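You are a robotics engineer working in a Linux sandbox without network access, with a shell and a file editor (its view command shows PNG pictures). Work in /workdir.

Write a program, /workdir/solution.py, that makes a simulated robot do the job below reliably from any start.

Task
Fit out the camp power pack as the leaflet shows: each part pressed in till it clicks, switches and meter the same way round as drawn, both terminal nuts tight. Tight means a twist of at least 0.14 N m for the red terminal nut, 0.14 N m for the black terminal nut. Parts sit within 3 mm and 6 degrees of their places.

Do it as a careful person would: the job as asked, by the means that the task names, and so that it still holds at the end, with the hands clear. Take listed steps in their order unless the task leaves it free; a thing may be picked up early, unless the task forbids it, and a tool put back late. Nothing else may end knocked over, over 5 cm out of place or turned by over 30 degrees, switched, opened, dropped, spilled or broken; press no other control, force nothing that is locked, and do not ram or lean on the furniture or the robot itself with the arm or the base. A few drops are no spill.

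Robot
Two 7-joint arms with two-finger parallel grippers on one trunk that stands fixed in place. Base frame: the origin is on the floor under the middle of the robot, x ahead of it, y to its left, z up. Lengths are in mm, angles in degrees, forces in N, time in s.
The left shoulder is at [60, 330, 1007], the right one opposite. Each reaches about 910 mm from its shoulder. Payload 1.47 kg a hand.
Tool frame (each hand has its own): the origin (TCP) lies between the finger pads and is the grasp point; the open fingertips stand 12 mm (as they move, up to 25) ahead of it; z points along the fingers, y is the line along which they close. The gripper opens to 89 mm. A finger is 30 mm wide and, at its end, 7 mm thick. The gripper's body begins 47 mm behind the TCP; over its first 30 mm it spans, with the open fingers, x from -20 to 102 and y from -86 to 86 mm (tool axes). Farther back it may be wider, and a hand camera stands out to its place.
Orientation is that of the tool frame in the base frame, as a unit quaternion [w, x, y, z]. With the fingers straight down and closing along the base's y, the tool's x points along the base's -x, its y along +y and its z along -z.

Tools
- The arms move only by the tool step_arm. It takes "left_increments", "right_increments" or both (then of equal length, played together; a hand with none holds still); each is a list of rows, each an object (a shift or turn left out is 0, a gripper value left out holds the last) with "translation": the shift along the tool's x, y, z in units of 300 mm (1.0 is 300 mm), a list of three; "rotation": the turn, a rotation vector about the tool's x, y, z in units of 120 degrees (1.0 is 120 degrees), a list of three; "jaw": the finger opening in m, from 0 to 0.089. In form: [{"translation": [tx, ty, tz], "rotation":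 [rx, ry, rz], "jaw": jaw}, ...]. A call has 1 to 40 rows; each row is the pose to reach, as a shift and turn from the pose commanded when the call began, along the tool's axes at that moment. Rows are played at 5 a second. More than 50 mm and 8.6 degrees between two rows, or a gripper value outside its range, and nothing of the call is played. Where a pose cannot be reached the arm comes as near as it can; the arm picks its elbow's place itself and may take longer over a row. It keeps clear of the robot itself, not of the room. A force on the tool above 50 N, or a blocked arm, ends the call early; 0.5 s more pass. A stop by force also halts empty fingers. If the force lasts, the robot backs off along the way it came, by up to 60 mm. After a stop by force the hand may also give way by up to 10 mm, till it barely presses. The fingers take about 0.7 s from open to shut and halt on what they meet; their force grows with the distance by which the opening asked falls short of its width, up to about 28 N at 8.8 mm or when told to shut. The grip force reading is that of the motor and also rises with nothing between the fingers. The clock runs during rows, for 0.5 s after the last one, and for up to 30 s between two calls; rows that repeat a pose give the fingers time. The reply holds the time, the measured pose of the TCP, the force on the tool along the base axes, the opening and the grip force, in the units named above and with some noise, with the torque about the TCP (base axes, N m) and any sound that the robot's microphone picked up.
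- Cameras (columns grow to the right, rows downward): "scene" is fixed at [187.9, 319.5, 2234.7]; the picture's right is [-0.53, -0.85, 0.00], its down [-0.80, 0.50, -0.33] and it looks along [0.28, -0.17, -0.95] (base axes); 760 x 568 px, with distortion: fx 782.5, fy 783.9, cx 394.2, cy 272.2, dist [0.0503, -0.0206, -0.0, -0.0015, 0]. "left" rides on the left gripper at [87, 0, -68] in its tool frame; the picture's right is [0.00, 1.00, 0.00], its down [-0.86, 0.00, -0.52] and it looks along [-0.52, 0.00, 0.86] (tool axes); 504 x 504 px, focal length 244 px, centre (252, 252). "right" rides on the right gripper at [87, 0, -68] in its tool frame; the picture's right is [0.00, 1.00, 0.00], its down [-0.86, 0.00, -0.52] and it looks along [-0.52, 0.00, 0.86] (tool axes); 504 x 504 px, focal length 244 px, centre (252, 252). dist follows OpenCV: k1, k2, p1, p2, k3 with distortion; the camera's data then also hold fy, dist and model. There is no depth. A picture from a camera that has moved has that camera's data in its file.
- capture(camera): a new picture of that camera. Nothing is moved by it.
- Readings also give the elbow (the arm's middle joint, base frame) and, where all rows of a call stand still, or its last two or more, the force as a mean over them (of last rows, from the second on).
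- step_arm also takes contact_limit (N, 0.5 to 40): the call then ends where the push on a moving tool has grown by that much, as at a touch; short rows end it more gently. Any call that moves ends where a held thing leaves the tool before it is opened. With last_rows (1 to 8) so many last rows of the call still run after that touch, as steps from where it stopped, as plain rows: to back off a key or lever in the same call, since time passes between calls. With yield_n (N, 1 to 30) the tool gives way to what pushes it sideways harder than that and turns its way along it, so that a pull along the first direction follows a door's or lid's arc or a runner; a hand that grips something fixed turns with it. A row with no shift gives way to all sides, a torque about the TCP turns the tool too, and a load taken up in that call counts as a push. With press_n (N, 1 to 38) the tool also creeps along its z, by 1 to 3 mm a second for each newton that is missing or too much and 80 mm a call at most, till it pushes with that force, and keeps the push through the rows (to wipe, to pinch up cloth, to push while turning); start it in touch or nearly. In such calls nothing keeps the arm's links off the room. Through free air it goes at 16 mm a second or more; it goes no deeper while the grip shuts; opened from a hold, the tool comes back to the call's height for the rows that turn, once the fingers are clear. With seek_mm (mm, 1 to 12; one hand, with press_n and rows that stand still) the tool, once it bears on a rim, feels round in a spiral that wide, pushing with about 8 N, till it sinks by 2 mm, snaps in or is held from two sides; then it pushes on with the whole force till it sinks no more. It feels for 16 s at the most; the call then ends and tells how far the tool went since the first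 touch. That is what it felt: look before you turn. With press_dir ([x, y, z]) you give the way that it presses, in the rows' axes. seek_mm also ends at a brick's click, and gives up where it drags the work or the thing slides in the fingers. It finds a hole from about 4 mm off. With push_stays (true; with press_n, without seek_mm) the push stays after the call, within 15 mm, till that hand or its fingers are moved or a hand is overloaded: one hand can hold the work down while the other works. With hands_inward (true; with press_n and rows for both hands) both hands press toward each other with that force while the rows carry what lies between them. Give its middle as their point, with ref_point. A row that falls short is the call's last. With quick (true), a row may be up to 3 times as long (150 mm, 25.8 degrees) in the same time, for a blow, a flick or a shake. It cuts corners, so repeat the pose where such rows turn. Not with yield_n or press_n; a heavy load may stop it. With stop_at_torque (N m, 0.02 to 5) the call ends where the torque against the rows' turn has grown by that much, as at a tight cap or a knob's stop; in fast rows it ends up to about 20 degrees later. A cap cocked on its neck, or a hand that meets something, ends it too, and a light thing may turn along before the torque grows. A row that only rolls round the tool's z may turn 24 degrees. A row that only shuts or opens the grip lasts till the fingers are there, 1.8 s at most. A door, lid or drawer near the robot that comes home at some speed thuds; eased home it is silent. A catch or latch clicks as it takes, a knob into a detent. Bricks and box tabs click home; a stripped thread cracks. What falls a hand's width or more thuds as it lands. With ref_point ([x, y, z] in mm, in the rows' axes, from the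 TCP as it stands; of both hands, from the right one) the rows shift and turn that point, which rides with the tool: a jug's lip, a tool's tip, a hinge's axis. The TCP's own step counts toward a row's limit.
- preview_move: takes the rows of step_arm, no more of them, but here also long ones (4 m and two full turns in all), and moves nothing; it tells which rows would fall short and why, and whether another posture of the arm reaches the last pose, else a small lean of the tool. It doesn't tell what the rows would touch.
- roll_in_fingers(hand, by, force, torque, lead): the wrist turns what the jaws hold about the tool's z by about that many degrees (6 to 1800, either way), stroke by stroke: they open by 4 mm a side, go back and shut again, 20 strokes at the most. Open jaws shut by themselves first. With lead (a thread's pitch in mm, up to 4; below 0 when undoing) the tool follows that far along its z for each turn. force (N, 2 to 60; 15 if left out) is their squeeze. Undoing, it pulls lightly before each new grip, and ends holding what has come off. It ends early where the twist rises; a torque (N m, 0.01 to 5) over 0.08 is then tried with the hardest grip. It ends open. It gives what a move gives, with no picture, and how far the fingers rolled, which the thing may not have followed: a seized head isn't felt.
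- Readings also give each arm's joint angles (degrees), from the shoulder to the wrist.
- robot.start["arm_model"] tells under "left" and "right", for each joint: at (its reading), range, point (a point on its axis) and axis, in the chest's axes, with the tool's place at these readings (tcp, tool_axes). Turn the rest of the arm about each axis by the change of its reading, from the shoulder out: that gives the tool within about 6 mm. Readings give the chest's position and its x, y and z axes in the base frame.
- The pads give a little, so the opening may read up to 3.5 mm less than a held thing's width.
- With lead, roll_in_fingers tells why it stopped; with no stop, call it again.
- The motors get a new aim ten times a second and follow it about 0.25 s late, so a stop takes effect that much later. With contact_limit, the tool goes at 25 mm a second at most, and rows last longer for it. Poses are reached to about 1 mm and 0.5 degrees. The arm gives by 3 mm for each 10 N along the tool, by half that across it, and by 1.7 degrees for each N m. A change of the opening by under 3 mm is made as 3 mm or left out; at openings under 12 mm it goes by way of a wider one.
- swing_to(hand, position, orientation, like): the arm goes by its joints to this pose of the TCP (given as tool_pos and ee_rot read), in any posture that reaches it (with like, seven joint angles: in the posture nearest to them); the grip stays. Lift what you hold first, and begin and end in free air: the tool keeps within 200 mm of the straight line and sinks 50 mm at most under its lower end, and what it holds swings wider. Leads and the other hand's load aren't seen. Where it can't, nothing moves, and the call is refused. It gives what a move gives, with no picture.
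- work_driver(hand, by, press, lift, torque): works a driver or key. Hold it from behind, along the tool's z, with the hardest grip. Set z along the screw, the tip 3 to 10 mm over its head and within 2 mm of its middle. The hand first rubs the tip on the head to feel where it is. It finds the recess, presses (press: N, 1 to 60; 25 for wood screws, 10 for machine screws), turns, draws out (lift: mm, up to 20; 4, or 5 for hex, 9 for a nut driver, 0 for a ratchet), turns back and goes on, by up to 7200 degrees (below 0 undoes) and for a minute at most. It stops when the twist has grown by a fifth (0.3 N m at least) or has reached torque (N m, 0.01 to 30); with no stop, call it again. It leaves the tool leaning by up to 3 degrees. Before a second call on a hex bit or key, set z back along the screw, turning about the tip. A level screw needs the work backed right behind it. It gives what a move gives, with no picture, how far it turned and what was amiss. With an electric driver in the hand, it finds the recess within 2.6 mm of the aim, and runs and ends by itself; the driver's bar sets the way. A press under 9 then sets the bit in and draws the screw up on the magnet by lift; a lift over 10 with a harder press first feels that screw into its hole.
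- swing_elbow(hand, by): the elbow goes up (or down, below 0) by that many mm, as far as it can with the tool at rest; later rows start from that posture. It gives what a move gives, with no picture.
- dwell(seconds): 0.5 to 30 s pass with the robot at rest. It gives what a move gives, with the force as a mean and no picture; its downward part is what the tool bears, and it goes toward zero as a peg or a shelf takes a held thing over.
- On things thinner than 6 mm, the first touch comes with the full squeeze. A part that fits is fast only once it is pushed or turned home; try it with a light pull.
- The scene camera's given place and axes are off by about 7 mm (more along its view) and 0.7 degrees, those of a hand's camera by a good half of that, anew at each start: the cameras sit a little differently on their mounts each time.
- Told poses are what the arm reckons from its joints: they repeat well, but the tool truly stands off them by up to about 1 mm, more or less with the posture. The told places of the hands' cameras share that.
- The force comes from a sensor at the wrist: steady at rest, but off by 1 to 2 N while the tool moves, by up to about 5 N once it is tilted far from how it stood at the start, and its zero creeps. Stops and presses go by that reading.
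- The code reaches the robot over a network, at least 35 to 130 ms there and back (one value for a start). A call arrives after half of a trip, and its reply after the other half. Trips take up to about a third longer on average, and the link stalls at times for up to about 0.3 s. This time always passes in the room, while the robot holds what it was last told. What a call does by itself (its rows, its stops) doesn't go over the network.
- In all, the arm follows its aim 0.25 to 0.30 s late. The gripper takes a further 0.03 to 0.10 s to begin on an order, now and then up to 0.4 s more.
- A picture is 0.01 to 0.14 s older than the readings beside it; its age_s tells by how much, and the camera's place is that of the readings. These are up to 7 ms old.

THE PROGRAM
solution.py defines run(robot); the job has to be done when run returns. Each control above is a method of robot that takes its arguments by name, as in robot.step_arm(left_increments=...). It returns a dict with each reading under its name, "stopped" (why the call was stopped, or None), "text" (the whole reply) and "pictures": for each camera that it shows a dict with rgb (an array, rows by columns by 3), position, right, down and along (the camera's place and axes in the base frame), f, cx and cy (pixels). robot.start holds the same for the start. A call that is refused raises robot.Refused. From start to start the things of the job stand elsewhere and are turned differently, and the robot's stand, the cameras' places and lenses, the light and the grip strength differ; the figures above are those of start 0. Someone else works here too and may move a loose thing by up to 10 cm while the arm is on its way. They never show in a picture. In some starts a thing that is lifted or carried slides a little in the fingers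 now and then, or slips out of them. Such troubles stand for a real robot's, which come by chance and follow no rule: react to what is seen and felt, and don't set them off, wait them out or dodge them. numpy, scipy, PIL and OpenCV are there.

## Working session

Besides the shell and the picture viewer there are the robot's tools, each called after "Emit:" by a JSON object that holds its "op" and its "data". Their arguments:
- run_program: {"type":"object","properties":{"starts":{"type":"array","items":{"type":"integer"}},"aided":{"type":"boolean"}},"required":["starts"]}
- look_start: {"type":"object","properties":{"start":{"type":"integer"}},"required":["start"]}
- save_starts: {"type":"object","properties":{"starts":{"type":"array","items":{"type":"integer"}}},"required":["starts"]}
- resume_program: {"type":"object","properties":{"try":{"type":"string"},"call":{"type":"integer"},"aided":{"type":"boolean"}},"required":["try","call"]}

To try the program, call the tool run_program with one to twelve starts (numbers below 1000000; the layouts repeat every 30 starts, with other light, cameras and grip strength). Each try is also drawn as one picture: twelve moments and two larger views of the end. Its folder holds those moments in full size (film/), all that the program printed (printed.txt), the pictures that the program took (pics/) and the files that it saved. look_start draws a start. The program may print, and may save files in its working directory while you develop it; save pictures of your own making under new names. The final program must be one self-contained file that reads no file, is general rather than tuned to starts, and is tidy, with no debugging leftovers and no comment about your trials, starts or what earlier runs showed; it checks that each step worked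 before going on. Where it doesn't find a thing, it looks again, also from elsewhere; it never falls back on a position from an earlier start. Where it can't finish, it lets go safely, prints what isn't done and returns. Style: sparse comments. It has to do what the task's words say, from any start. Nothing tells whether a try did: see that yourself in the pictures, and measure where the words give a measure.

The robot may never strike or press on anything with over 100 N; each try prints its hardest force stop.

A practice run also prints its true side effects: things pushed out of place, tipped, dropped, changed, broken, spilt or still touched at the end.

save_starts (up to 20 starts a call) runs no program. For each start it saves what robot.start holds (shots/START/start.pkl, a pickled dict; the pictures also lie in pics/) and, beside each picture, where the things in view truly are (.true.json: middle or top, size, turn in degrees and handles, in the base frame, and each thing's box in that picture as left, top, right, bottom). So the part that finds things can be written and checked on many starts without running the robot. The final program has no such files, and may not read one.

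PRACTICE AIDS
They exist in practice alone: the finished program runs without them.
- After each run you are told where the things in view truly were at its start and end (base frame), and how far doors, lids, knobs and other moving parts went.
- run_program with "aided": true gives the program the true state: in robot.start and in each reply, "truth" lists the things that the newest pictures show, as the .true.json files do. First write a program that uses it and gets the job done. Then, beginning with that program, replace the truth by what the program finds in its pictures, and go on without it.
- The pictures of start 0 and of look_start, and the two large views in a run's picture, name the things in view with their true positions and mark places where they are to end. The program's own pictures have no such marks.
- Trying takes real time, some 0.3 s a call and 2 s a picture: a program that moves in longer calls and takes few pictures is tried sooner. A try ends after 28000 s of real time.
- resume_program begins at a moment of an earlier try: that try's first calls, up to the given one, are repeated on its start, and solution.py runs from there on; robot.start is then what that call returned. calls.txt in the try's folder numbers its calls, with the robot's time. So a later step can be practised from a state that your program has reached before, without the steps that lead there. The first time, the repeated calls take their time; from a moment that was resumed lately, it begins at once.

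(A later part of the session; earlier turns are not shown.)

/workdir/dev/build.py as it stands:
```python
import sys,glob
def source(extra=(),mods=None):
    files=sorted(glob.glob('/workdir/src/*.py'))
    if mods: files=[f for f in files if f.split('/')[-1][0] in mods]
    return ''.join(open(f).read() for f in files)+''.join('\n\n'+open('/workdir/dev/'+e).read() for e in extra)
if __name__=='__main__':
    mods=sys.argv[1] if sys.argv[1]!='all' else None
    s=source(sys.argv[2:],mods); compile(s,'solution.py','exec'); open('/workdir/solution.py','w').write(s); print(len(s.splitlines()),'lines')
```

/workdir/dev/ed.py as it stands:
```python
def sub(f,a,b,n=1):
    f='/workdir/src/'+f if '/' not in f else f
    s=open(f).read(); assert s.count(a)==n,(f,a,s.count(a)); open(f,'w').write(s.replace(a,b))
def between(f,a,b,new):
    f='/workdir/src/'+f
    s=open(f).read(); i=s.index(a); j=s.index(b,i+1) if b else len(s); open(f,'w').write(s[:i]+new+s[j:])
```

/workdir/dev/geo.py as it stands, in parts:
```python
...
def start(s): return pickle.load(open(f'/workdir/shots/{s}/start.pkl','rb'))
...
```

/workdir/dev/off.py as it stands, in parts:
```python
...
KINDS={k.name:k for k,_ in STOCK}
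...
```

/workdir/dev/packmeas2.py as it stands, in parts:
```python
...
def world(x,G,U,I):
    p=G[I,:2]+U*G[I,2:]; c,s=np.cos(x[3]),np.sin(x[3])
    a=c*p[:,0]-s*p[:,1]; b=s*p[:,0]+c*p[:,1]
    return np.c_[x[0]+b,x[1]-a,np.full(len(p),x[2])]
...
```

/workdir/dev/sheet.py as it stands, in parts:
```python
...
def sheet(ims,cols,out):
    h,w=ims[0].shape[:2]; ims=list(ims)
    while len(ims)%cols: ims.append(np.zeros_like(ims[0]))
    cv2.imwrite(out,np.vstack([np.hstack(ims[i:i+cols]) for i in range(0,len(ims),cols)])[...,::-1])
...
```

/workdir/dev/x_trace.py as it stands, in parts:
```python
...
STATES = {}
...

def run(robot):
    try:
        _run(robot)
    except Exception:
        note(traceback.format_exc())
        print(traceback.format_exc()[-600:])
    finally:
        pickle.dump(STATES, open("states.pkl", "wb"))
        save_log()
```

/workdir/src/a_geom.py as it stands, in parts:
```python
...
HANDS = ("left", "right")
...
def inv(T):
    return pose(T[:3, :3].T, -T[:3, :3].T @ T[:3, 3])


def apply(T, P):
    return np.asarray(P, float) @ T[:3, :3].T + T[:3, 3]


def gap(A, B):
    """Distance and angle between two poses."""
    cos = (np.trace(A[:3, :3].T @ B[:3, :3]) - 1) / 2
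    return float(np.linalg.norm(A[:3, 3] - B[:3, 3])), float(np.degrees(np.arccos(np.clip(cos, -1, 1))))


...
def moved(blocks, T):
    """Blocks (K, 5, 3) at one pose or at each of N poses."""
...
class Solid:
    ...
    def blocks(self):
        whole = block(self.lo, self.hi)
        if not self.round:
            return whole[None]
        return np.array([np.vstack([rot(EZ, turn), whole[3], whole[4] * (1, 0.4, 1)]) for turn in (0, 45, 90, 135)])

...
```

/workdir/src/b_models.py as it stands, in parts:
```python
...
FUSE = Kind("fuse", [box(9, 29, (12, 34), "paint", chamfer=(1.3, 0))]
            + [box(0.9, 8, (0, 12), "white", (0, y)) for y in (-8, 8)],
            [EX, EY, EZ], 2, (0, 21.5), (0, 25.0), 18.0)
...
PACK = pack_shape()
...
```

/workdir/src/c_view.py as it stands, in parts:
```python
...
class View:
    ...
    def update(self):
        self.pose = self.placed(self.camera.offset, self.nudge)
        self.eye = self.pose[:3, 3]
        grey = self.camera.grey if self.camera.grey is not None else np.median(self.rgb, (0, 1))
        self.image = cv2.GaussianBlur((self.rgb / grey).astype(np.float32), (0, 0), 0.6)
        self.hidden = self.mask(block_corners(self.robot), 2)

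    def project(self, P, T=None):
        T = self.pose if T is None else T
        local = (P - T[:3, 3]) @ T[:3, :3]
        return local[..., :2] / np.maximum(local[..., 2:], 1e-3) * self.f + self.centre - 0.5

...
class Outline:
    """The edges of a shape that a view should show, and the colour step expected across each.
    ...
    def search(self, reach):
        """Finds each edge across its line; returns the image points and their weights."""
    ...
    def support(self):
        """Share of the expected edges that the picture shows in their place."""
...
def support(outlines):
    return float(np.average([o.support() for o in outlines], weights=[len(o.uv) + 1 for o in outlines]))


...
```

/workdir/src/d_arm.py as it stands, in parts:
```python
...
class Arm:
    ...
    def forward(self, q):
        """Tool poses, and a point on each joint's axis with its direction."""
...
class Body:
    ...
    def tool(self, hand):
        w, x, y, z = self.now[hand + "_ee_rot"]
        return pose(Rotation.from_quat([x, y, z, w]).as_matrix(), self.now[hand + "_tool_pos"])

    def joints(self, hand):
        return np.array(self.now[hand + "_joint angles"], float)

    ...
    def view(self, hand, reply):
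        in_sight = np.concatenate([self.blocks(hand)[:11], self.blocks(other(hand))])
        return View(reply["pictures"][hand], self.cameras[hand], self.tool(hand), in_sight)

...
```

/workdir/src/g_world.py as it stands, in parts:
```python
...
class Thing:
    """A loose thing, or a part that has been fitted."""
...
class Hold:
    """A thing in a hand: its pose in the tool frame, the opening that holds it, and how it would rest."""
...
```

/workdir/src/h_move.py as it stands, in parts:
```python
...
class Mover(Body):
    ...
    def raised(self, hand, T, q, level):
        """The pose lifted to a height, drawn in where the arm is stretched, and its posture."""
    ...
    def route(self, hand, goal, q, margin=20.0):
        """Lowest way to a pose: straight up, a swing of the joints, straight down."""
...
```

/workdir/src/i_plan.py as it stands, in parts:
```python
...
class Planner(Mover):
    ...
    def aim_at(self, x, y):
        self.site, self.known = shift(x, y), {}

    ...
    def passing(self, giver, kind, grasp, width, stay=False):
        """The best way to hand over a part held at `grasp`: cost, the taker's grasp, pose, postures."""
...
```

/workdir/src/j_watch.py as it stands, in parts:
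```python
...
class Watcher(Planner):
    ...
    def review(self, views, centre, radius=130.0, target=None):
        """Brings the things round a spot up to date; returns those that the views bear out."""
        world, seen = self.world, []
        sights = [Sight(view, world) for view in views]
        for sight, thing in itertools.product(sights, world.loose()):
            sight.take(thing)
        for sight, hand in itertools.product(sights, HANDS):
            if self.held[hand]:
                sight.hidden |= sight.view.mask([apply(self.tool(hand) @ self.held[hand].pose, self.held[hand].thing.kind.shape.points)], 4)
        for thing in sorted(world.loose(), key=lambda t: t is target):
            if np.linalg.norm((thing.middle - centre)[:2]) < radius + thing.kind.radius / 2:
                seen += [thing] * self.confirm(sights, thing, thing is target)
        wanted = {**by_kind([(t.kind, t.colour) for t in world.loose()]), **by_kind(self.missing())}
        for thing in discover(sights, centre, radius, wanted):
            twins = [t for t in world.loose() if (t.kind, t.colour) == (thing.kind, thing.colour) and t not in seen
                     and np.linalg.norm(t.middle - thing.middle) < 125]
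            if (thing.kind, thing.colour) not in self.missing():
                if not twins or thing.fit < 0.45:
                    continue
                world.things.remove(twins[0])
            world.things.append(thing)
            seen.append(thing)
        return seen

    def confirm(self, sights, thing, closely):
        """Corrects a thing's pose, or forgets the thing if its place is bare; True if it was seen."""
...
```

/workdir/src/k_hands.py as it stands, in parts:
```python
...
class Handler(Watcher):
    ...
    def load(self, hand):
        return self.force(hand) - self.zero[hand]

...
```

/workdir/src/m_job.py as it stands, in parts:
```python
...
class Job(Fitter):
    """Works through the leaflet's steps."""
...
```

```bash
cd /workdir/dev; python - <<'E'
from ed import *
sub('j_watch.py','''                seen += [thing] * self.confirm(sights, thing, thing is target)
''','''                seen += [thing] if self.confirm(sights, thing, thing is target) else []
''')
E
cat >> off.py <<'E'
def restore(m,s):
    w=m.world; w.pack,w.leaflet,w.table=s['pack'],s['leaflet'],s['table']; m.site=s['site']
    def th(e):
        t=Thing(KINDS[e[0]],e[1],e[2]); t.fitted=e[3]; return t
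    w.things=[th(e) for e in s['things']]
    m.held={h:(Hold(th(s['held'][h][0]),*s['held'][h][1:]) if h in s['held'] else None) for h in HANDS}
    for h in HANDS: m.cameras[h].offset,m.cameras[h].grey=s['cameras'][h]
_cache={}
def moment(run,k,count=1):
    """job in the state at picture k; views k-count+1..k"""
    if run not in _cache: _cache.clear(); _cache[run]=[pickle.load(open(f'/workdir/runs/{run}/{f}.pkl','rb')) for f in ('log','states')]
    L,S=_cache[run]; n=int(run.split('start')[1])
    class R: start=start(n%30)
    try: R.start={**R.start,**S['model']}
    except KeyError: pass
    m=Job(R); restore(m,S[k]); vs=[]
    for hand,pic,now in L[k-count+1:k+1]:
        pic=dict(pic); pic['rgb']=cv2.imdecode(np.frombuffer(pic['rgb'],np.uint8),1); m.now.update(now)
        v=m.view(hand,dict(pictures={hand:pic})); v.hand=hand; vs.append(v)
    return m,vs
E
python - <<'E'
from ed import *
sub('/workdir/dev/x_trace.py','''def run(robot):
    try:''','''def run(robot):
    STATES["model"] = {k: robot.start[k] for k in ("arm_model", "chest position")}
    try:''')
E
cat > t_tmp.py <<'E'
from off import *
for n in (1,0,5,8):
    run=f'025_start{n}'; k=len(pickle.load(open(f'/workdir/runs/{run}/log.pkl','rb')))-1
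    m,vs=moment(run,k); t=[t for t in m.world.things if str(t)=='red nut'][0]; b=t.pose; t0=time.time()
    print(n,[str(x) for x in m.review(vs,t.middle,target=t)],gap(b,t.pose),t.fit,time.time()-t0,len(m.world.things))
E
export OMP_NUM_THREADS=1 OPENBLAS_NUM_THREADS=1; python t_tmp.py; cd ..; grep -E "STOCK|PLAN" runs/025*/trace.txt; python dev/build.py all log.py x_trace.py
```

```text
1 ['grey relay', 'red nut'] (1.179667054188583, 0.4284631055180758) 0.6970316111560476 0.10006403923034668 22
0 ['wood block', 'black lighter outlet', 'black nut', 'white volt meter', 'red nut'] (0.7715519145424786, 0.4495482609409257) 0.7091351005510944 0.10461306571960449 22
5 ['wood block', 'red key', 'black nut', 'white volt meter', 'red nut'] (0.582590425343478, 1.1046392286899358) 0.7615223770247824 0.09577226638793945 22
8 ['wood block', 'black lighter outlet', 'grey relay', 'red nut'] (1.24452976536881, 0.8261447022174959) 0.6931507477795507 0.15263795852661133 22
runs/025_start0/trace.txt:STOCK missing [] (24.3s)
runs/025_start0/trace.txt:PLAN 2.9 red nut right at [ 613. -428.  749.] lean 12 w28 o42 snug=True to None (0.4s)
runs/025_start1/trace.txt:STOCK missing [] (24.2s)
runs/025_start1/trace.txt:PLAN 2.1 red nut right at [ 497. -265.  749.] lean 0 w28 o42 snug=True to None (0.7s)
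runs/025_start5/trace.txt:STOCK missing [] (25.2s)
runs/025_start5/trace.txt:PLAN 1.8 red nut right at [ 455. -351.  749.] lean 0 w28 o42 snug=True to None (0.6s)
runs/025_start8/trace.txt:STOCK missing [] (25.1s)
runs/025_start8/trace.txt:PLAN 1.8 red nut right at [ 420. -426.  749.] lean 0 w28 o42 snug=True to None (0.5s)
2373 lines
```

Emit:
{"op": "run_program", "data": {"starts": [5]}}

```text
start 5: the program ran to its end; ended at 2278 s after 1442 calls; force stops 0; side effects: none; picture: runs/026_start5/film.png
truly, at the start (base frame, mm): yellow blade fuse middle [559.0, 484.0, 744.0], turned -107.0 degrees; yellow blade fuse middle [463.0, 513.0, 744.0], turned 95.0 degrees; green blade fuse middle [409.0, 489.0, 744.0], turned 111.0 degrees; orange blade fuse middle [504.0, 571.0, 744.0], turned -62.0 degrees; red blade fuse middle [292.0, 158.0, 744.0], turned -147.0 degrees; blue blade fuse middle [432.0, 366.0, 744.0], turned -150.0 degrees; blue switch module middle [286.0, 414.0, 751.0], turned 75.0 degrees; yellow switch module middle [274.0, 273.0, 751.0], turned 91.0 degrees; green switch module middle [641.0, 147.0, 751.0], turned -127.0 degrees; red switch module middle [620.0, 239.0, 751.0], turned 135.0 degrees; lighter outlet middle [296.0, -211.0, 754.0], turned 31.0 degrees; lighter outlet middle [567.0, -226.0, 754.0], turned -18.0 degrees; usb outlet middle [596.0, -81.0, 754.0], turned -5.0 degrees; volt meter middle [371.0, -258.0, 754.0], turned 127.0 degrees; grey relay middle [383.0, -140.0, 754.0], turned 41.0 degrees; grey relay middle [465.0, -203.0, 754.0], turned 114.0 degrees
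truly, at the end (base frame, mm): yellow blade fuse middle [393.0, 230.0, 824.0], turned -90.0 degrees; yellow blade fuse middle [393.0, 199.0, 824.0], turned 90.0 degrees; green blade fuse middle [393.0, 168.0, 824.0], turned 89.0 degrees; orange blade fuse middle [393.0, 137.0, 824.0], turned 90.0 degrees; red blade fuse middle [393.0, 106.0, 825.0], turned -90.0 degrees; blue blade fuse middle [393.0, 75.0, 824.0], turned -90.0 degrees; blue switch module middle [461.0, 230.0, 824.0], turned -90.0 degrees; yellow switch module middle [461.0, 185.0, 823.0], turned -90.0 degrees; green switch module middle [461.0, 140.0, 824.0], turned -90.0 degrees; red switch module middle [461.0, 95.0, 823.0], turned -90.0 degrees; lighter outlet middle [523.0, 230.0, 823.0], turned 62.0 degrees; lighter outlet middle [523.0, 180.0, 824.0], turned 57.0 degrees; usb outlet middle [523.0, 130.0, 823.0], turned 96.0 degrees; volt meter middle [523.0, 80.0, 823.0], turned -90.0 degrees; grey relay middle [461.0, -15.0, 833.0], turned -89.0 degrees; grey relay middle [461.0, 40.0, 832.0], turned 179.0 degrees
orange fuse: the arm refused the swing
orange fuse: the arm refused the swing
orange fuse: the arm refused the swing
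All parts are fitted.
real time 3205
```

```bash
cd /workdir; ls runs/026_start5 runs/026_start5/film | head -40 | tr '\n' ' '; cat > dev/ev.sh <<'E'
#!/bin/bash
# events only
grep -vE "^   [0-9]+ |^     twist|^(TAKE|FIT|CLOSE_IN|HAND_OVER)$|^$" /workdir/runs/$1/trace.txt | sed -E 's/ \([0-9.]+s\)$//; s/ +/ /g; s/\[ /[/g; s/ \]/]/g'
E
chmod +x dev/ev.sh; dev/ev.sh 026_start5 | cut -c1-120 | grep -v "^PRESSED clicked False" | awk '/^STEP/{printf "\n"} {printf "%s | ", $0}' | sed -E 's/snug=True to None//g; s/CONFIRM\* [a-zA-Z ]* True/C*/g; s/clicked True/ok/g; s/PLAN ([0-9.]+) [a-zA-Z ]* (left|right) at \[[^]]*\]/PLAN \1 \2/g' | cut -c1-520
```

```text
runs/026_start5: calls.txt film film.png log.pkl pics printed.txt solution.py states.pkl trace.txt  runs/026_start5/film: 00_0s.png 01_56s.png 02_136s.png 03_218s.png 04_349s.png 05_546s.png 06_829s.png 07_1022s.png 08_1264s.png 09_1566s.png 10_1926s.png 11_2278s.png DISCOVER 22  | STOCK missing [] | 
STEP 0 red nut call 63 t=92 | PLAN 1.8 right lean 0 w28 o42  | C* fit 0.72 moved [0. 0.4] 1.6 | PACK 0.84 [0.2 0.1 0.2] [0. -0. -0.] | LOCATE 0.39 [0.2 -0.1 0.] [-0. -0. -0.] | INSPECT fit 0.69 proud -0.2 clicked False | 
STEP 1 black nut call 171 t=359 | PLAN 2.3 left lean 12 w28 o42  | C* fit 0.77 moved [-0.4 1.] 0.2 | PACK 0.71 [-1.1 -0.4 -0.2] [-0. -0. 0.] | LOCATE 0.48 [0.1 -0.1 0.] [-0. -0. -0.] | INSPECT fit 0.67 proud 1.3 clicked False | 
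STEP 2 black lighter outlet call 289 t=613 | PLAN 1.4 left lean 0 w36 o50  | C* fit 0.77 moved [-0.9 1.2] 1.1 | PACK 0.70 [-0.8 -0.8 0.3] [-0. -0. 0.] | LOCATE 0.57 [-0.4 -0.2 -0.1] [-0.1 0.2 -0.] | SEEK False | INSPECT fit 0.80 proud 0.5 clicked False | PUSH_HOME | PRESSED ok  | INSPECT fit 0.83 proud -0.2 ok | 
STEP 3 black lighter outlet call 343 t=685 | PLAN 1.6 right lean 6 w36 o50  | C* fit 0.72 moved [0. 0.3] 1.5 | PACK 0.72 [0.6 -0.3 -0.2] [0. -0. -0.1] | LOCATE 0.51 [0.4 -0.2 0.1] [-0.1 -0.1 -0.] | SEEK False | INSPECT fit 0.71 proud 1.4 clicked False | PUSH_HOME | INSPECT fit 0.73 proud 0.6 clicked False | 
STEP 4 blue USB outlet call 395 t=754 | PLAN 1.7 right lean 0 w36 o50  | C* fit 0.73 moved [0.3 0.1] 2.3 | PACK 0.69 [0.3 -0. 0.3] [0. 0. -0.1] | LOCATE 0.54 [0.2 -0.1 0.1] [-0. 0. -1.2] | PRESSED ok off [0.4 0.1 0.2] [-0.1 -0.2 0.1] | INSPECT fit 0.67 proud -0.0 ok | 
STEP 5 white volt meter call 430 t=799 | PLAN 1.7 left lean 0 w36 o50  | C* fit 0.82 moved [0.3 0.] 0.3 | PACK 0.75 [-0.1 -0.3 0.1] [-0. -0. -0.] | LOCATE 0.56 [0.8 -0.2 0.2] [-0.1 -0.2 -0.7] | PRESSED ok off [0.2 0.2 -0.4] [0.4 -0. 0.1] | INSPECT fit 0.84 proud 0.3 ok | 
STEP 6 blue switch call 469 t=854 | PLAN 8.0 left lean 15 w30 o44 snug=True to [361. 659. 749.] | C* fit 0.69 moved [-0.8 0.3] 0.9 | LAY_DOWN | LOCATE 0.50 [-0. -0.3 -0.] [-0. -0. -0.1] | C* fit 0.68 moved [-0.5 0.] 0.1 | PLAN 2.7 left lean 0 w26 o40  | C* fit 0.81 moved [0.6 0.1] 0.3 | LOCATE 0.28 [0.4 -0.1 0.1] [-0. -0. 0.] | PACK 0.69 [0.6 -0. 0.1] [-0. 0. 0.1] | LOCATE 0.38 [0. -0.2 0.] [-0. -0. -0.] | SEEK True | PRESSED ok off [2. -0.3 -0.6] [-0.3 -0. 0.1] | INSPECT fit 0.80 proud -0.5 ok | 
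STEP 7 yellow switch call 552 t=980 | PLAN 2.5 right lean 0 w26 o40  | C* fit 0.77 moved [1.1 -0.8] 0.2 | LOCATE 0.50 [-0.1 0.2 0.4] [0. 0.1 -0.2] | PACK 0.77 [-1.3 0.1 0.1] [-0. 0. 0.] | LOCATE 0.48 [-0.3 0. -0.] [0. 0. 0.] | SEEK True | PRESSED ok off [-0.8 -0.4 -0.4] [-0.6 -0.6 -0.1] | INSPECT fit 0.77 proud -0.2 ok | 
STEP 8 green switch call 615 t=1066 | PLAN 3.0 left lean 0 w26 o40  | C* fit 0.74 moved [-0.3 0.3] 0.1 | LOCATE 0.51 [-0. 0.4 0.3] [0. -0. 0.5] | PACK 0.72 [0.5 -0.1 0.2] [-0. 0. -0.] | LOCATE 0.21 [-0.2 -0.1 -0.1] [-0. 0. -0.] | SEEK True | PRESSED ok off [1. 0.2 3.1] [-0.1 1.6 0.2] | INSPECT fit 0.72 proud 1.2 ok | 
STEP 9 red switch call 678 t=1168 | PLAN 5.2 left lean 0 w32 o46 snug=True to [634. 292. 749.] | C* fit 0.81 moved [0.2 0.4] 0.1 | LAY_DOWN | LOCATE 0.59 [-0.1 -0.4 0.] [-0. 0. -0.2] | C* fit 0.72 moved [-0.1 -0.] 0.0 | PLAN 2.5 left lean 0 w26 o40  | C* fit 0.78 moved [0. 0.2] 0.0 | LOCATE 0.39 [0.5 0.3 0.2] [0. -0.3 0.2] | PACK 0.73 [0.5 -0.3 0.3] [0. 0. -0.] | LOCATE 0.20 [-0. -0.2 0.] [-0. 0.1 -0.] | PRESSED ok off [0.6 0.1 -0.2] [-0.3 -0.3 -0.] | INSPECT fit 0.76 proud -0.7 ok | 
STEP 10 grey relay call 754 t=1272 | PLAN 2.1 left lean 0 w28 o42  | C* fit 0.71 moved [0.3 0.3] 0.2 | LOCATE 0.33 [-0.3 0.1 -0.] [0. 0.1 0.] | PACK 0.66 [0.5 0.2 0.2] [-0. -0. -0.1] | LOCATE 0.48 [-0.3 0.1 -0.1] [-0. -0. 0.1] | SEEK False | INSPECT fit 0.81 proud 3.4 clicked False | PUSH_HOME | PRESSED ok  | INSPECT fit 0.71 proud -0.6 ok | 
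STEP 11 grey relay call 827 t=1381 | PLAN 2.3 left lean 0 w28 o42  | C* fit 0.72 moved [1.1 0.1] 0.0 | LOCATE 0.36 [-0.2 0.1 -0.] [0. 0.1 0.1] | PACK 0.79 [0.3 0.2 0.3] [-0. -0. -0.1] | LOCATE 0.10 [-0.1 -0.1 0.] [-0. 0. -0.1] | SEEK True | SEEK True | INSPECT fit 0.68 proud 1.2 ok | 
STEP 12 yellow fuse call 894 t=1491 | PLAN 3.4 left lean 0 w29 o43  | C* fit 0.83 moved [-0.5 -0.2] 0.2 | LOCATE 0.47 [0.3 0.2 0.2] [0. -0. 0.2] | PACK 0.67 [0.7 -0.1 -0.2] [0. -0. -0.1] | LOCATE 0.25 [-0.2 -0.1 -0.] [-0. 0. -0.] | PRESSED ok off [0.7 0.1 0.1] [1. -0.5 -179.9] | INSPECT fit 0.97 proud 1.2 ok | 
STEP 13 yellow fuse call 948 t=1569 | PLAN 3.2 left lean 0 w29 o43  | C* fit 0.85 moved [0.1 -0.1] 0.3 | LOCATE 0.36 [0. -0.2 0.] [0. 0. -0.2] | PACK 0.71 [0.7 -0.1 -0.1] [0. 0. 0.] | LOCATE 0.73 [-0.1 0.2 -0.] [0. 0. 0.2] | PRESSED ok off [0.4 -0. 0.2] [-0.3 -0.4 0.] | INSPECT fit 0.75 proud 6.0 ok | PUSH_HOME | PRESSED ok  | INSPECT fit 0.75 proud 6.3 ok | 
STEP 14 green fuse call 1011 t=1658 | PLAN 7.8 left lean 0 w34 o48 snug=True to [504. 493. 744.] | C* fit 0.70 moved [-0.5 0.3] 0.2 | LAY_DOWN | LOCATE 0.49 [-0.3 -0. -0.] [0. 0.1 -0.1] | C* fit 0.71 moved [-0.1 0.5] 0.3 | PLAN 3.0 left lean 0 w29 o43  | CONFIRM clear cover True fit 0.56 moved [3.1 0.2] 0.1 | C* fit 0.74 moved [-0.5 -0.7] 0.0 | LOCATE 0.35 [-0.2 -0.3 -0.1] [0. 0. -0.3] | PACK 0.67 [0.8 -0.2 0.1] [-0. -0. -0.1] | LOCATE 0.47 [0.1 0.1 0.] [0. 0. 0.1] | PRESSED ok off [0.1 -0. 1.2] [-0.1 -0.3 -0.6] | 
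STEP 15 orange fuse call 1084 t=1760 | PLAN 3.2 left lean 0 w29 o43  | C* fit 0.78 moved [0.3 0.6] 0.2 | REFUSED swing_to it found no way there; nothing moved | TROUBLE in hand_over: the arm refused the swing | RECOVER | SET_ASIDE | LAY_DOWN | LOCATE 0.64 [0.1 -0. 0.] [-0. 0. 0.] | C* fit 0.81 moved [0.1 -0.3] 0.5 | PLAN 3.0 left lean 0 w29 o43  | C* fit 0.77 moved [-0.1 0.2] 0.4 | REFUSED swing_to it found no way there; nothing moved | TROUBLE in hand_over: the arm refused the swing | RECOVER | SET_ASIDE | LAY_DOW
STEP 16 red fuse call 1214 t=1963 | PLAN 3.3 right lean 0 w29 o43  | C* fit 0.79 moved [-0.8 -1.7] 0.4 | LOCATE 0.27 [0.3 0.1 0.1] [-0. -0. 0.1] | PACK 0.75 [-0.8 -0.7 0.5] [0. -0. 0.] | LOCATE 0.16 [0. -0. 0.] [-0. -0. -0.] | SEEK True | PRESSED ok off [-0.6 -0. -0.6] [-0.3 -0.9 -179.7] | INSPECT fit 0.36 proud 3.0 ok | 
STEP 17 blue fuse call 1274 t=2048 | PLAN 3.5 left lean 0 w29 o43  | C* fit 0.77 moved [-0.5 -1.] 0.2 | LOCATE 0.31 [0.4 0.1 0.2] [0. -0.1 0.1] | PACK 0.80 [0.6 -0. 0.5] [-0. 0. -0.] | LOCATE 0.37 [0.1 0. 0.] [0. -0. -0.] | SEEK True | PRESSED ok off [0.6 0.5 0.1] [0.4 0.1 -179.8] | INSPECT fit 0.56 proud 4.5 ok | PUSH_HOME | PRESSED ok  | INSPECT fit 0.56 proud 6.5 ok | 
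STEP 18 clear cover call 1345 t=2155 | PLAN 0.7 left lean 0 w42 o56  | C* fit 0.43 moved [-1.9 -1.1] 0.0 | PACK 0.60 [-1. 0.3 -0.] [-0. -0. 0.1] | LOCATE 0.38 [-0. 0.1 -0.] [0. -0.1 -0.2] | PRESSED ok off [-1.7 0.1 0.8] [0. -0.1 0.4] | INSPECT fit 0.76 proud 0.2 ok | 
STEP 19 red key call 1383 t=2203 | PLAN 3.2 right lean 0 w14 o28  | C* fit 0.69 moved [0.7 -2.7] 1.9 | LOCATE 0.26 [-0.1 0. -0.] [0. -0. 0.] | PACK 0.55 [-1.2 -0. -0.] [-0. -0. 0.1] | LOCATE 0.29 [-0.1 0. -0.] [0. -0. 0.] | PRESSED ok off [-0.4 0.1 -0.2] [-0.2 -0.1 0.2] | INSPECT fit 0.70 proud 0.4 ok | RECOVER | 
```

View /workdir/runs/026_start5/film.png

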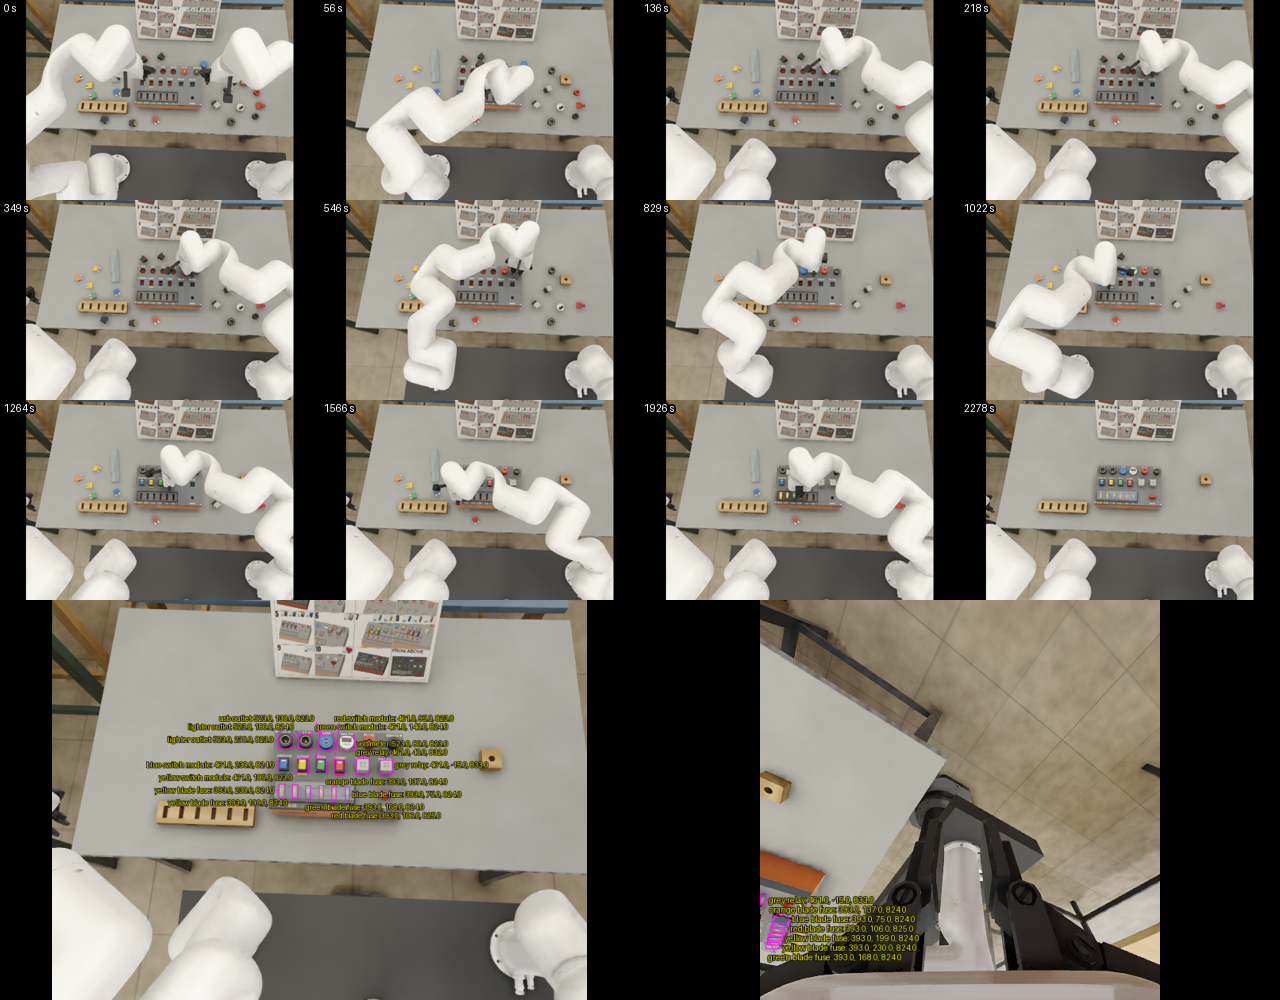

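```bash
cd /workdir; cat > dev/seg.sh <<'E'
#!/bin/bash
# seg.sh RUN STEP [from-pattern] [maxlines]
awk -v s="^STEP $2 " '$0~s{f=1;next} /^STEP/{f=0} f' /workdir/runs/$1/trace.txt | awk -v p="${3:-.}" '$0~p{f=1} f' | sed -E "s/ q=\[[^]]*\]//; s/\{'contact_limit': ([0-9.]+)\}/c\1/; s/, 'press_dir'[^]]*\]//; s/\|[0-9]+\]/]/; s/ +/ /g; s/,//g; s/\([0-9.]+s\)//; s/^ //" | head -${4:-60} | cut -c1-${5:-130}
E
chmod +x dev/seg.sh; dev/seg.sh 026_start5 3 ^LOCATE 52
```

```text
LOCATE 0.51 [ 0.4 -0.2 0.1] [-0.1 -0.1 -0. ]
358 [706] r p=[524.9 186.7 874.7] f=[-0.1 -0.7 0.0] o=35.7/27.9 
359 [708] r c4.0 p=[524.7 186.7 854.1] f=[-0.3 -1.0 0.9] o=35.7/27.7 TOUCH 
360 [709] r p=[524.7 186.8 854.1] f=[0.1 -0.6 5.1] o=35.7/27.7 
361 [710] r p=[524.6 186.7 854.1] f=[-0.1 -0.8 5.2] o=35.7/28.1 
362 [712] r p=[524.7 186.8 853.9] f=[-0.3 -0.9 7.5] o=35.7/27.7 
363 [713] r p=[524.7 186.9 853.9] f=[-0.2 -0.8 7.3] o=35.7/28.4 
364 [714] r p=[524.7 186.7 854.1] f=[-0.1 -0.5 1.1] o=35.7/27.8 
PRESSED clicked False off [ 1. -0.3 1.3] [ -0.2 0.2 164.9] 
365 [715] r c4.0 p=[524.8 186.9 854.1] f=[-0.2 -0.6 1.3] o=35.7/27.8 TOUCH 
366 [716] r p=[524.7 186.9 854.0] f=[-0.1 -0.8 7.2] o=35.7/28.4 
367 [718] r p=[524.6 186.8 853.9] f=[0.6 -0.2 9.7] o=35.7/28.4 
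368 [719] r p=[524.6 186.8 853.9] f=[0.0 -0.7 12.2] o=35.7/27.8 
369 [720] r p=[524.6 186.9 853.8] f=[0.6 -0.2 15.0] o=35.7/28.2 
370 [721] r p=[524.8 187.0 853.7] f=[-0.9 -1.1 16.8] o=35.7/27.6 
371 [722] r p=[524.7 186.9 853.7] f=[0.9 0.3 17.9] o=35.7/28.3 
372 [724] r p=[524.6 186.8 853.5] f=[-0.9 -0.8 20.3] o=35.7/27.5 
373 [725] r p=[524.8 186.9 852.6] f=[0.7 -1.0 22.9] o=35.4/27.1 
374 [726] r p=[524.7 186.8 852.6] f=[0.0 -0.1 22.8] o=35.4/27.8 
375 [727] r p=[524.9 186.8 852.1] f=[-0.4 -1.4 27.3] o=35.4/27.6 
376 [729] r p=[524.8 187.0 851.7] f=[-0.4 -0.7 27.9] o=35.4/27.9 
377 [730] r p=[524.5 186.8 851.9] f=[0.9 0.2 4.0] o=35.4/27.6 
378 [731] r p=[524.6 187.0 851.9] f=[-0.1 -0.5 1.1] o=35.4/27.6 
PRESSED clicked False off [ 0.7 -0.4 -0.9] [ -0.1 0.1 164.9] 
379 [737] r {'press_n': 9 'seek_mm': 5} p=[524.2 186.1 852.7] f=[0.6 0.5 1.1] o=35.4/28.1 stopped in row 5 (right hand): it sank a
SEEK False 
380 [738] r p=[524.0 186.0 852.5] f=[-0.3 -0.3 0.3] o=45.2/0.1 
381 [739] r p=[523.7 185.9 902.1] f=[-0.5 -0.8 0.3] o=45.2/0.0 
383 picture #32 right
INSPECT fit 0.71 proud 1.4 clicked False 
PUSH_HOME
384 [742] r p=[523.8 186.1 902.5] f=[-0.3 -0.7 0.4] o=0.0/22.5 
385 [743] r p=[525.6 189.9 877.6] f=[-0.3 -0.7 0.4] o=0.0/22.8 
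386 [745] r c4.0 p=[525.4 190.3 862.8] f=[-0.3 -1.0 1.4] o=0.0/22.5 TOUCH 
387 [746] r p=[525.6 190.3 862.5] f=[-0.6 -0.1 8.6] o=0.0/22.6 
388 [747] r p=[525.5 190.6 862.1] f=[0.5 0.2 14.5] o=0.0/21.8 
389 [748] r p=[525.5 191.1 861.6] f=[0.1 -0.1 20.2] o=0.0/22.3 
390 [750] r p=[525.5 191.0 862.6] f=[-0.1 -1.0 5.2] o=0.0/22.3 
391 [751] r p=[526.1 190.9 862.8] f=[-0.1 -0.4 0.8] o=0.0/23.2 
PRESSED clicked False 
392 [752] r p=[525.7 190.7 902.6] f=[-0.4 -0.7 0.4] o=0.0/23.0 
393 [753] r p=[525.8 190.7 902.7] f=[-0.5 -0.6 0.5] o=44.5/0.0 
395 picture #33 right
INSPECT fit 0.73 proud 0.6 clicked False 
```

```bash
cd /workdir/dev; export OMP_NUM_THREADS=1 OPENBLAS_NUM_THREADS=1; grep -B2 -A0 "^LOCATE" ../runs/026_start5/trace.txt | grep -oE "#[0-9]+|LOCATE [0-9.]+" | tr '\n' ' ' | sed 's/LOCATE /=/g'; echo; grep -B6 -m1 REFUSED ../runs/026_start5/trace.txt | cut -c1-150
cat >> off.py <<'E'
def crop_at(v,P,h,size=250,lines=(),text=''):
    k=size/(2*h); c=np.clip(v.project(P).round().astype(int),h,504-h); im=np.clip(v.image*165,0,255).astype(np.uint8)
    im=cv2.resize(im[c[1]-h:c[1]+h,c[0]-h:c[0]+h],(size,size),interpolation=cv2.INTER_CUBIC)
    for o in lines:
        o.search(2.0)
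        for p,w,off in zip(o.uv,o.weight,o.offset): cv2.circle(im,tuple(np.round(((p-c+h+.5)*k-.5)*16).astype(int)),12,(0,255,255) if w>.3 and abs(off)<1 else (255,0,255),-1,cv2.LINE_AA,4)
    im=np.ascontiguousarray(im[::-1,::-1]); cv2.putText(im,text,(2,14),0,.45,(255,255,0),1); return im
def held_crop(m,v,hand,ground='table',text='',size=250):
    hold=m.held[hand]; T=m.tool(hand)@hold.pose; shape=hold.thing.kind.shape
    screens=np.concatenate([m.blocks(h)[:13] for h in HANDS]+[moved(PACK.blocks[:1],m.world.pack)])
    o=Outline(v,shape,T,hold.thing.colour,ground=ground,screens=screens); mid=apply(T,shape.middle)
    return crop_at(v,mid,int(min(250,1.5*hold.thing.kind.radius*v.f/np.linalg.norm(mid-v.eye))),size,[o],text+f' {o.support():.2f}')
E
cat > t_held.py <<'E'
from off import *
run=sys.argv[1]; ims=[]
for a in sys.argv[2:]:
    k=int(a.rstrip('h')); m,vs=moment(run,k,2 if a.endswith('h') else 1); hand=[h for h in HANDS if m.held[h]][0]
    ims+=[held_crop(m,v,hand,'table' if a.endswith('h') else 'face',a) for v in vs]
sheet(ims,min(len(ims),6) if len(ims)!=8 else 4,'/tmp/a.png')
E
cat sheet.py
```

```text
#21 =0.39 #24 =0.48 #27 =0.57 #31 =0.51 #35 =0.54 #38 =0.56 #41 =0.50 #44 #45 =0.28 #46 =0.38 #49 #50 =0.50 #51 =0.48 #54 #55 =0.51 #56 =0.21 #59 =0.59 #62 #63 =0.39 #64 =0.20 #67 #68 =0.33 #69 =0.48 #73 #74 =0.36 #75 =0.10 #78 #79 =0.47 #80 =0.25 #83 #84 =0.36 #85 =0.73 #89 =0.49 #92 #93 =0.35 #94 =0.47 #97 =0.64 #100 =0.60 #103 =0.56 #106 #107 =0.48 #108 =0.44 #111 #112 =0.27 #113 =0.16 #116 #117 =0.31 #118 =0.37 #122 =0.38 #125 #126 =0.26 #127 =0.29 
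   1092 [1773|2408]  l  p=[508.2, 562.2, 812.3] f=[0.1, 0.3, 0.4] o=42.8/0.0 q=[-28, 19, 0, 120, -1, 41, -89]  
   1093 [1776|2410]  l {'contact_limit': 5.0} p=[508.7, 561.7, 767.2] f=[-0.3, 0.3, 0.3] o=42.8/0.1 q=[-28, 25, 0, 120, 0, 35, -88]  
   1094 [1777|2411]  l  p=[508.9, 561.8, 767.4] f=[0.1, 0.3, 0.5] o=28.9/27.9 q=[-28, 25, 1, 121, 0, 35, -89]  
   1095 [1778|2413]  l  p=[508.6, 561.4, 812.9] f=[-0.1, 0.1, 0.1] o=28.9/27.4 q=[-28, 19, 1, 120, 0, 41, -89]  
HAND_OVER
   1096 [1780|2416]  l  p=[508.4, 561.3, 855.2] f=[0.2, 0.4, 0.1] o=28.9/27.7 q=[-28, 14, 1, 118, 0, 47, -89]  
REFUSED swing_to it found no way there; nothing moved
import pickle,cv2,numpy as np,sys
def sheet(ims,cols,out):
    h,w=ims[0].shape[:2]; ims=list(ims)
    while len(ims)%cols: ims.append(np.zeros_like(ims[0]))
    cv2.imwrite(out,np.vstack([np.hstack(ims[i:i+cols]) for i in range(0,len(ims),cols)])[...,::-1])
def up(im,k): return cv2.resize(np.ascontiguousarray(im),None,fx=k,fy=k,interpolation=cv2.INTER_CUBIC)
def load(run): return pickle.load(open(f'/workdir/runs/{run}/log.pkl','rb'))
```

```bash
cd /workdir/dev; export OMP_NUM_THREADS=1 OPENBLAS_NUM_THREADS=1; python t_held.py 026_start5 45h 46 31 74h 75 21 112h 113 127; python - <<'E'
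import cv2; im=cv2.imread('/tmp/a.png'); print(im.shape)
E
sed -i 's/sheet(ims,.*/sheet(ims,4,"\/tmp\/a.png")/' t_held.py;  python t_held.py 026_start5 45h 46 31 74h 75 21 112h 113 127
```

```text
(500, 1500, 3)
```

View /tmp/a.png

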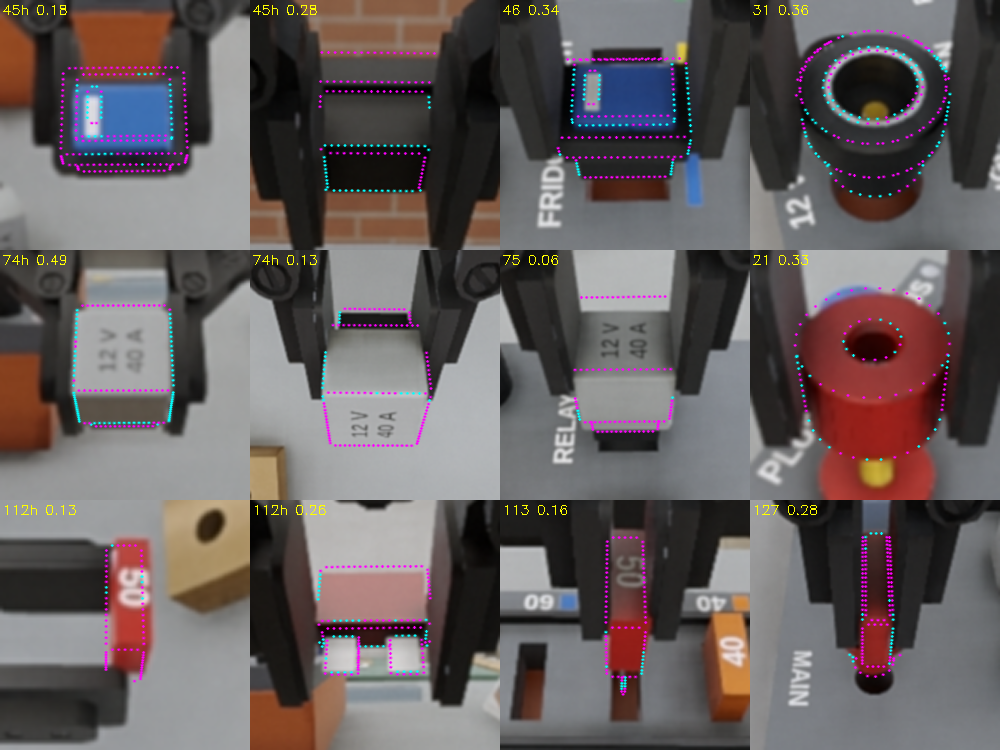

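```bash
cd /workdir/dev; export OMP_NUM_THREADS=1 OPENBLAS_NUM_THREADS=1; cat > t_tmp.py <<'E'
from off import *
m,vs=moment('026_start5',97)
m.aim_at(-37,-62); hold=m.held['left']
m.now['left_joint angles']=[-28, 19, 1, 120, 0, 41, -89]
T=m.arms['left'].forward(m.joints('left')[None])[0][0]; m.tool=lambda h,t=m.tool: T if h=='left' else t(h)
cost,g,X,q=m.passing('left',FUSE,inv(hold.pose),hold.width); goal=X@inv(hold.pose)
up,over,qo=m.route('left',goal,q['left']); print(up[:3,3],over[:3,3],qo,m.joints('right'))
path=np.linspace(m.raised('left',T,m.joints('left'),up[2,3])[1],qo,9); P=m.arms['left'].forward(path)[0][:,:3,3]; print(P.round()); print(m.arms['left'].limits)
E
python t_tmp.py; ./seg.sh 026_start5 0 "^LOCATE" 24 110 | tail -17;  ./seg.sh 026_start5 0 "^LOCATE" 200 110 | grep -B2 -A40 -m1 "stopped in" | grep -v "^[0-9]" | tr '\n' ' '; ./seg.sh 026_start5 1 "^LOCATE" 200 110 | grep twist | tail -12| tr '\n' ' '
```

```text
[509.55 558.5  855.2 ] [ 525.  -268.1  855.2] [27.35 36.82 21.36 91.26 43.62 29.13 97.04] [-52.8 -27.7  -2.3 127.9  -1.   79.7   1.2]
[[ 510.  558.  855.]
 [ 571.  478.  857.]
 [ 617.  386.  860.]
 [ 646.  285.  865.]
 [ 657.  180.  872.]
 [ 650.   74.  879.]
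 [ 624.  -29.  888.]
 [ 582. -126.  898.]
 [ 525. -215.  908.]]
[[-175. -116. -175.   -3. -175.  -95. -175.]
 [ 175.  118.  175.  181.  175.  178.  175.]]
84 [146] r p=[523.2 24.9 867.3] f=[-0.3 -1.6 -1.6] o=27.9/28.0 
PRESSED clicked False off [-0.1 0.6 8.5] [ 0.1 0.4 -150.5] 
twist 0.01 
85 [147] r p=[523.1 24.9 867.2] f=[-0.6 0.9 2.2] o=27.9/27.9 
86 [153] r {'stop_at_torque': 0.12} p=[523.1 25.0 866.5] f=[2.6 2.8 1.8] o=27.9/28.0 
87 [155] r p=[523.2 25.0 866.5] f=[-2.6 0.2 -0.6] o=27.9/28.1 
88 [156] r p=[523.2 25.0 866.5] f=[-1.7 -2.1 0.7] o=27.9/28.0 
89 [157] r p=[523.1 25.0 866.5] f=[2.4 0.4 -0.6] o=27.9/27.8 
90 [159] r p=[522.2 23.9 865.1] f=[-0.3 0.0 -0.1] o=36.7/0.1 
91 [164] r p=[522.8 26.3 867.2] f=[-0.2 -0.1 0.3] o=36.7/0.0 
92 [166] r p=[522.7 25.0 867.0] f=[-0.4 0.4 0.3] o=27.9/27.9 
twist 0.01 
93 [167] r p=[522.8 25.0 867.0] f=[-1.4 -0.6 3.3] o=27.9/28.1 
94 [172] r {'stop_at_torque': 0.12} p=[523.0 24.8 866.7] f=[-2.7 -1.9 5.0] o=27.9/28.2 
95 [174] r p=[523.0 24.8 866.7] f=[-0.5 -1.9 0.3] o=27.9/27.8 
96 [175] r p=[523.0 25.8 867.5] f=[0.0 -0.2 0.1] o=36.7/0.1 
97 [180] r p=[522.9 24.7 865.8] f=[-0.4 0.3 0.2] o=36.7/0.0 
twist -0.00  twist -0.03  twist 0.12  twist 0.15  twist 0.21  INSPECT fit 0.69 proud -0.2 clicked False  twist 0.01  twist 0.03  twist 0.03  twist -0.00  twist -0.01  twist -0.02  twist 0.02  twist 0.04  twist 0.01  twist -0.02  twist 0.05  twist 0.22  
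```

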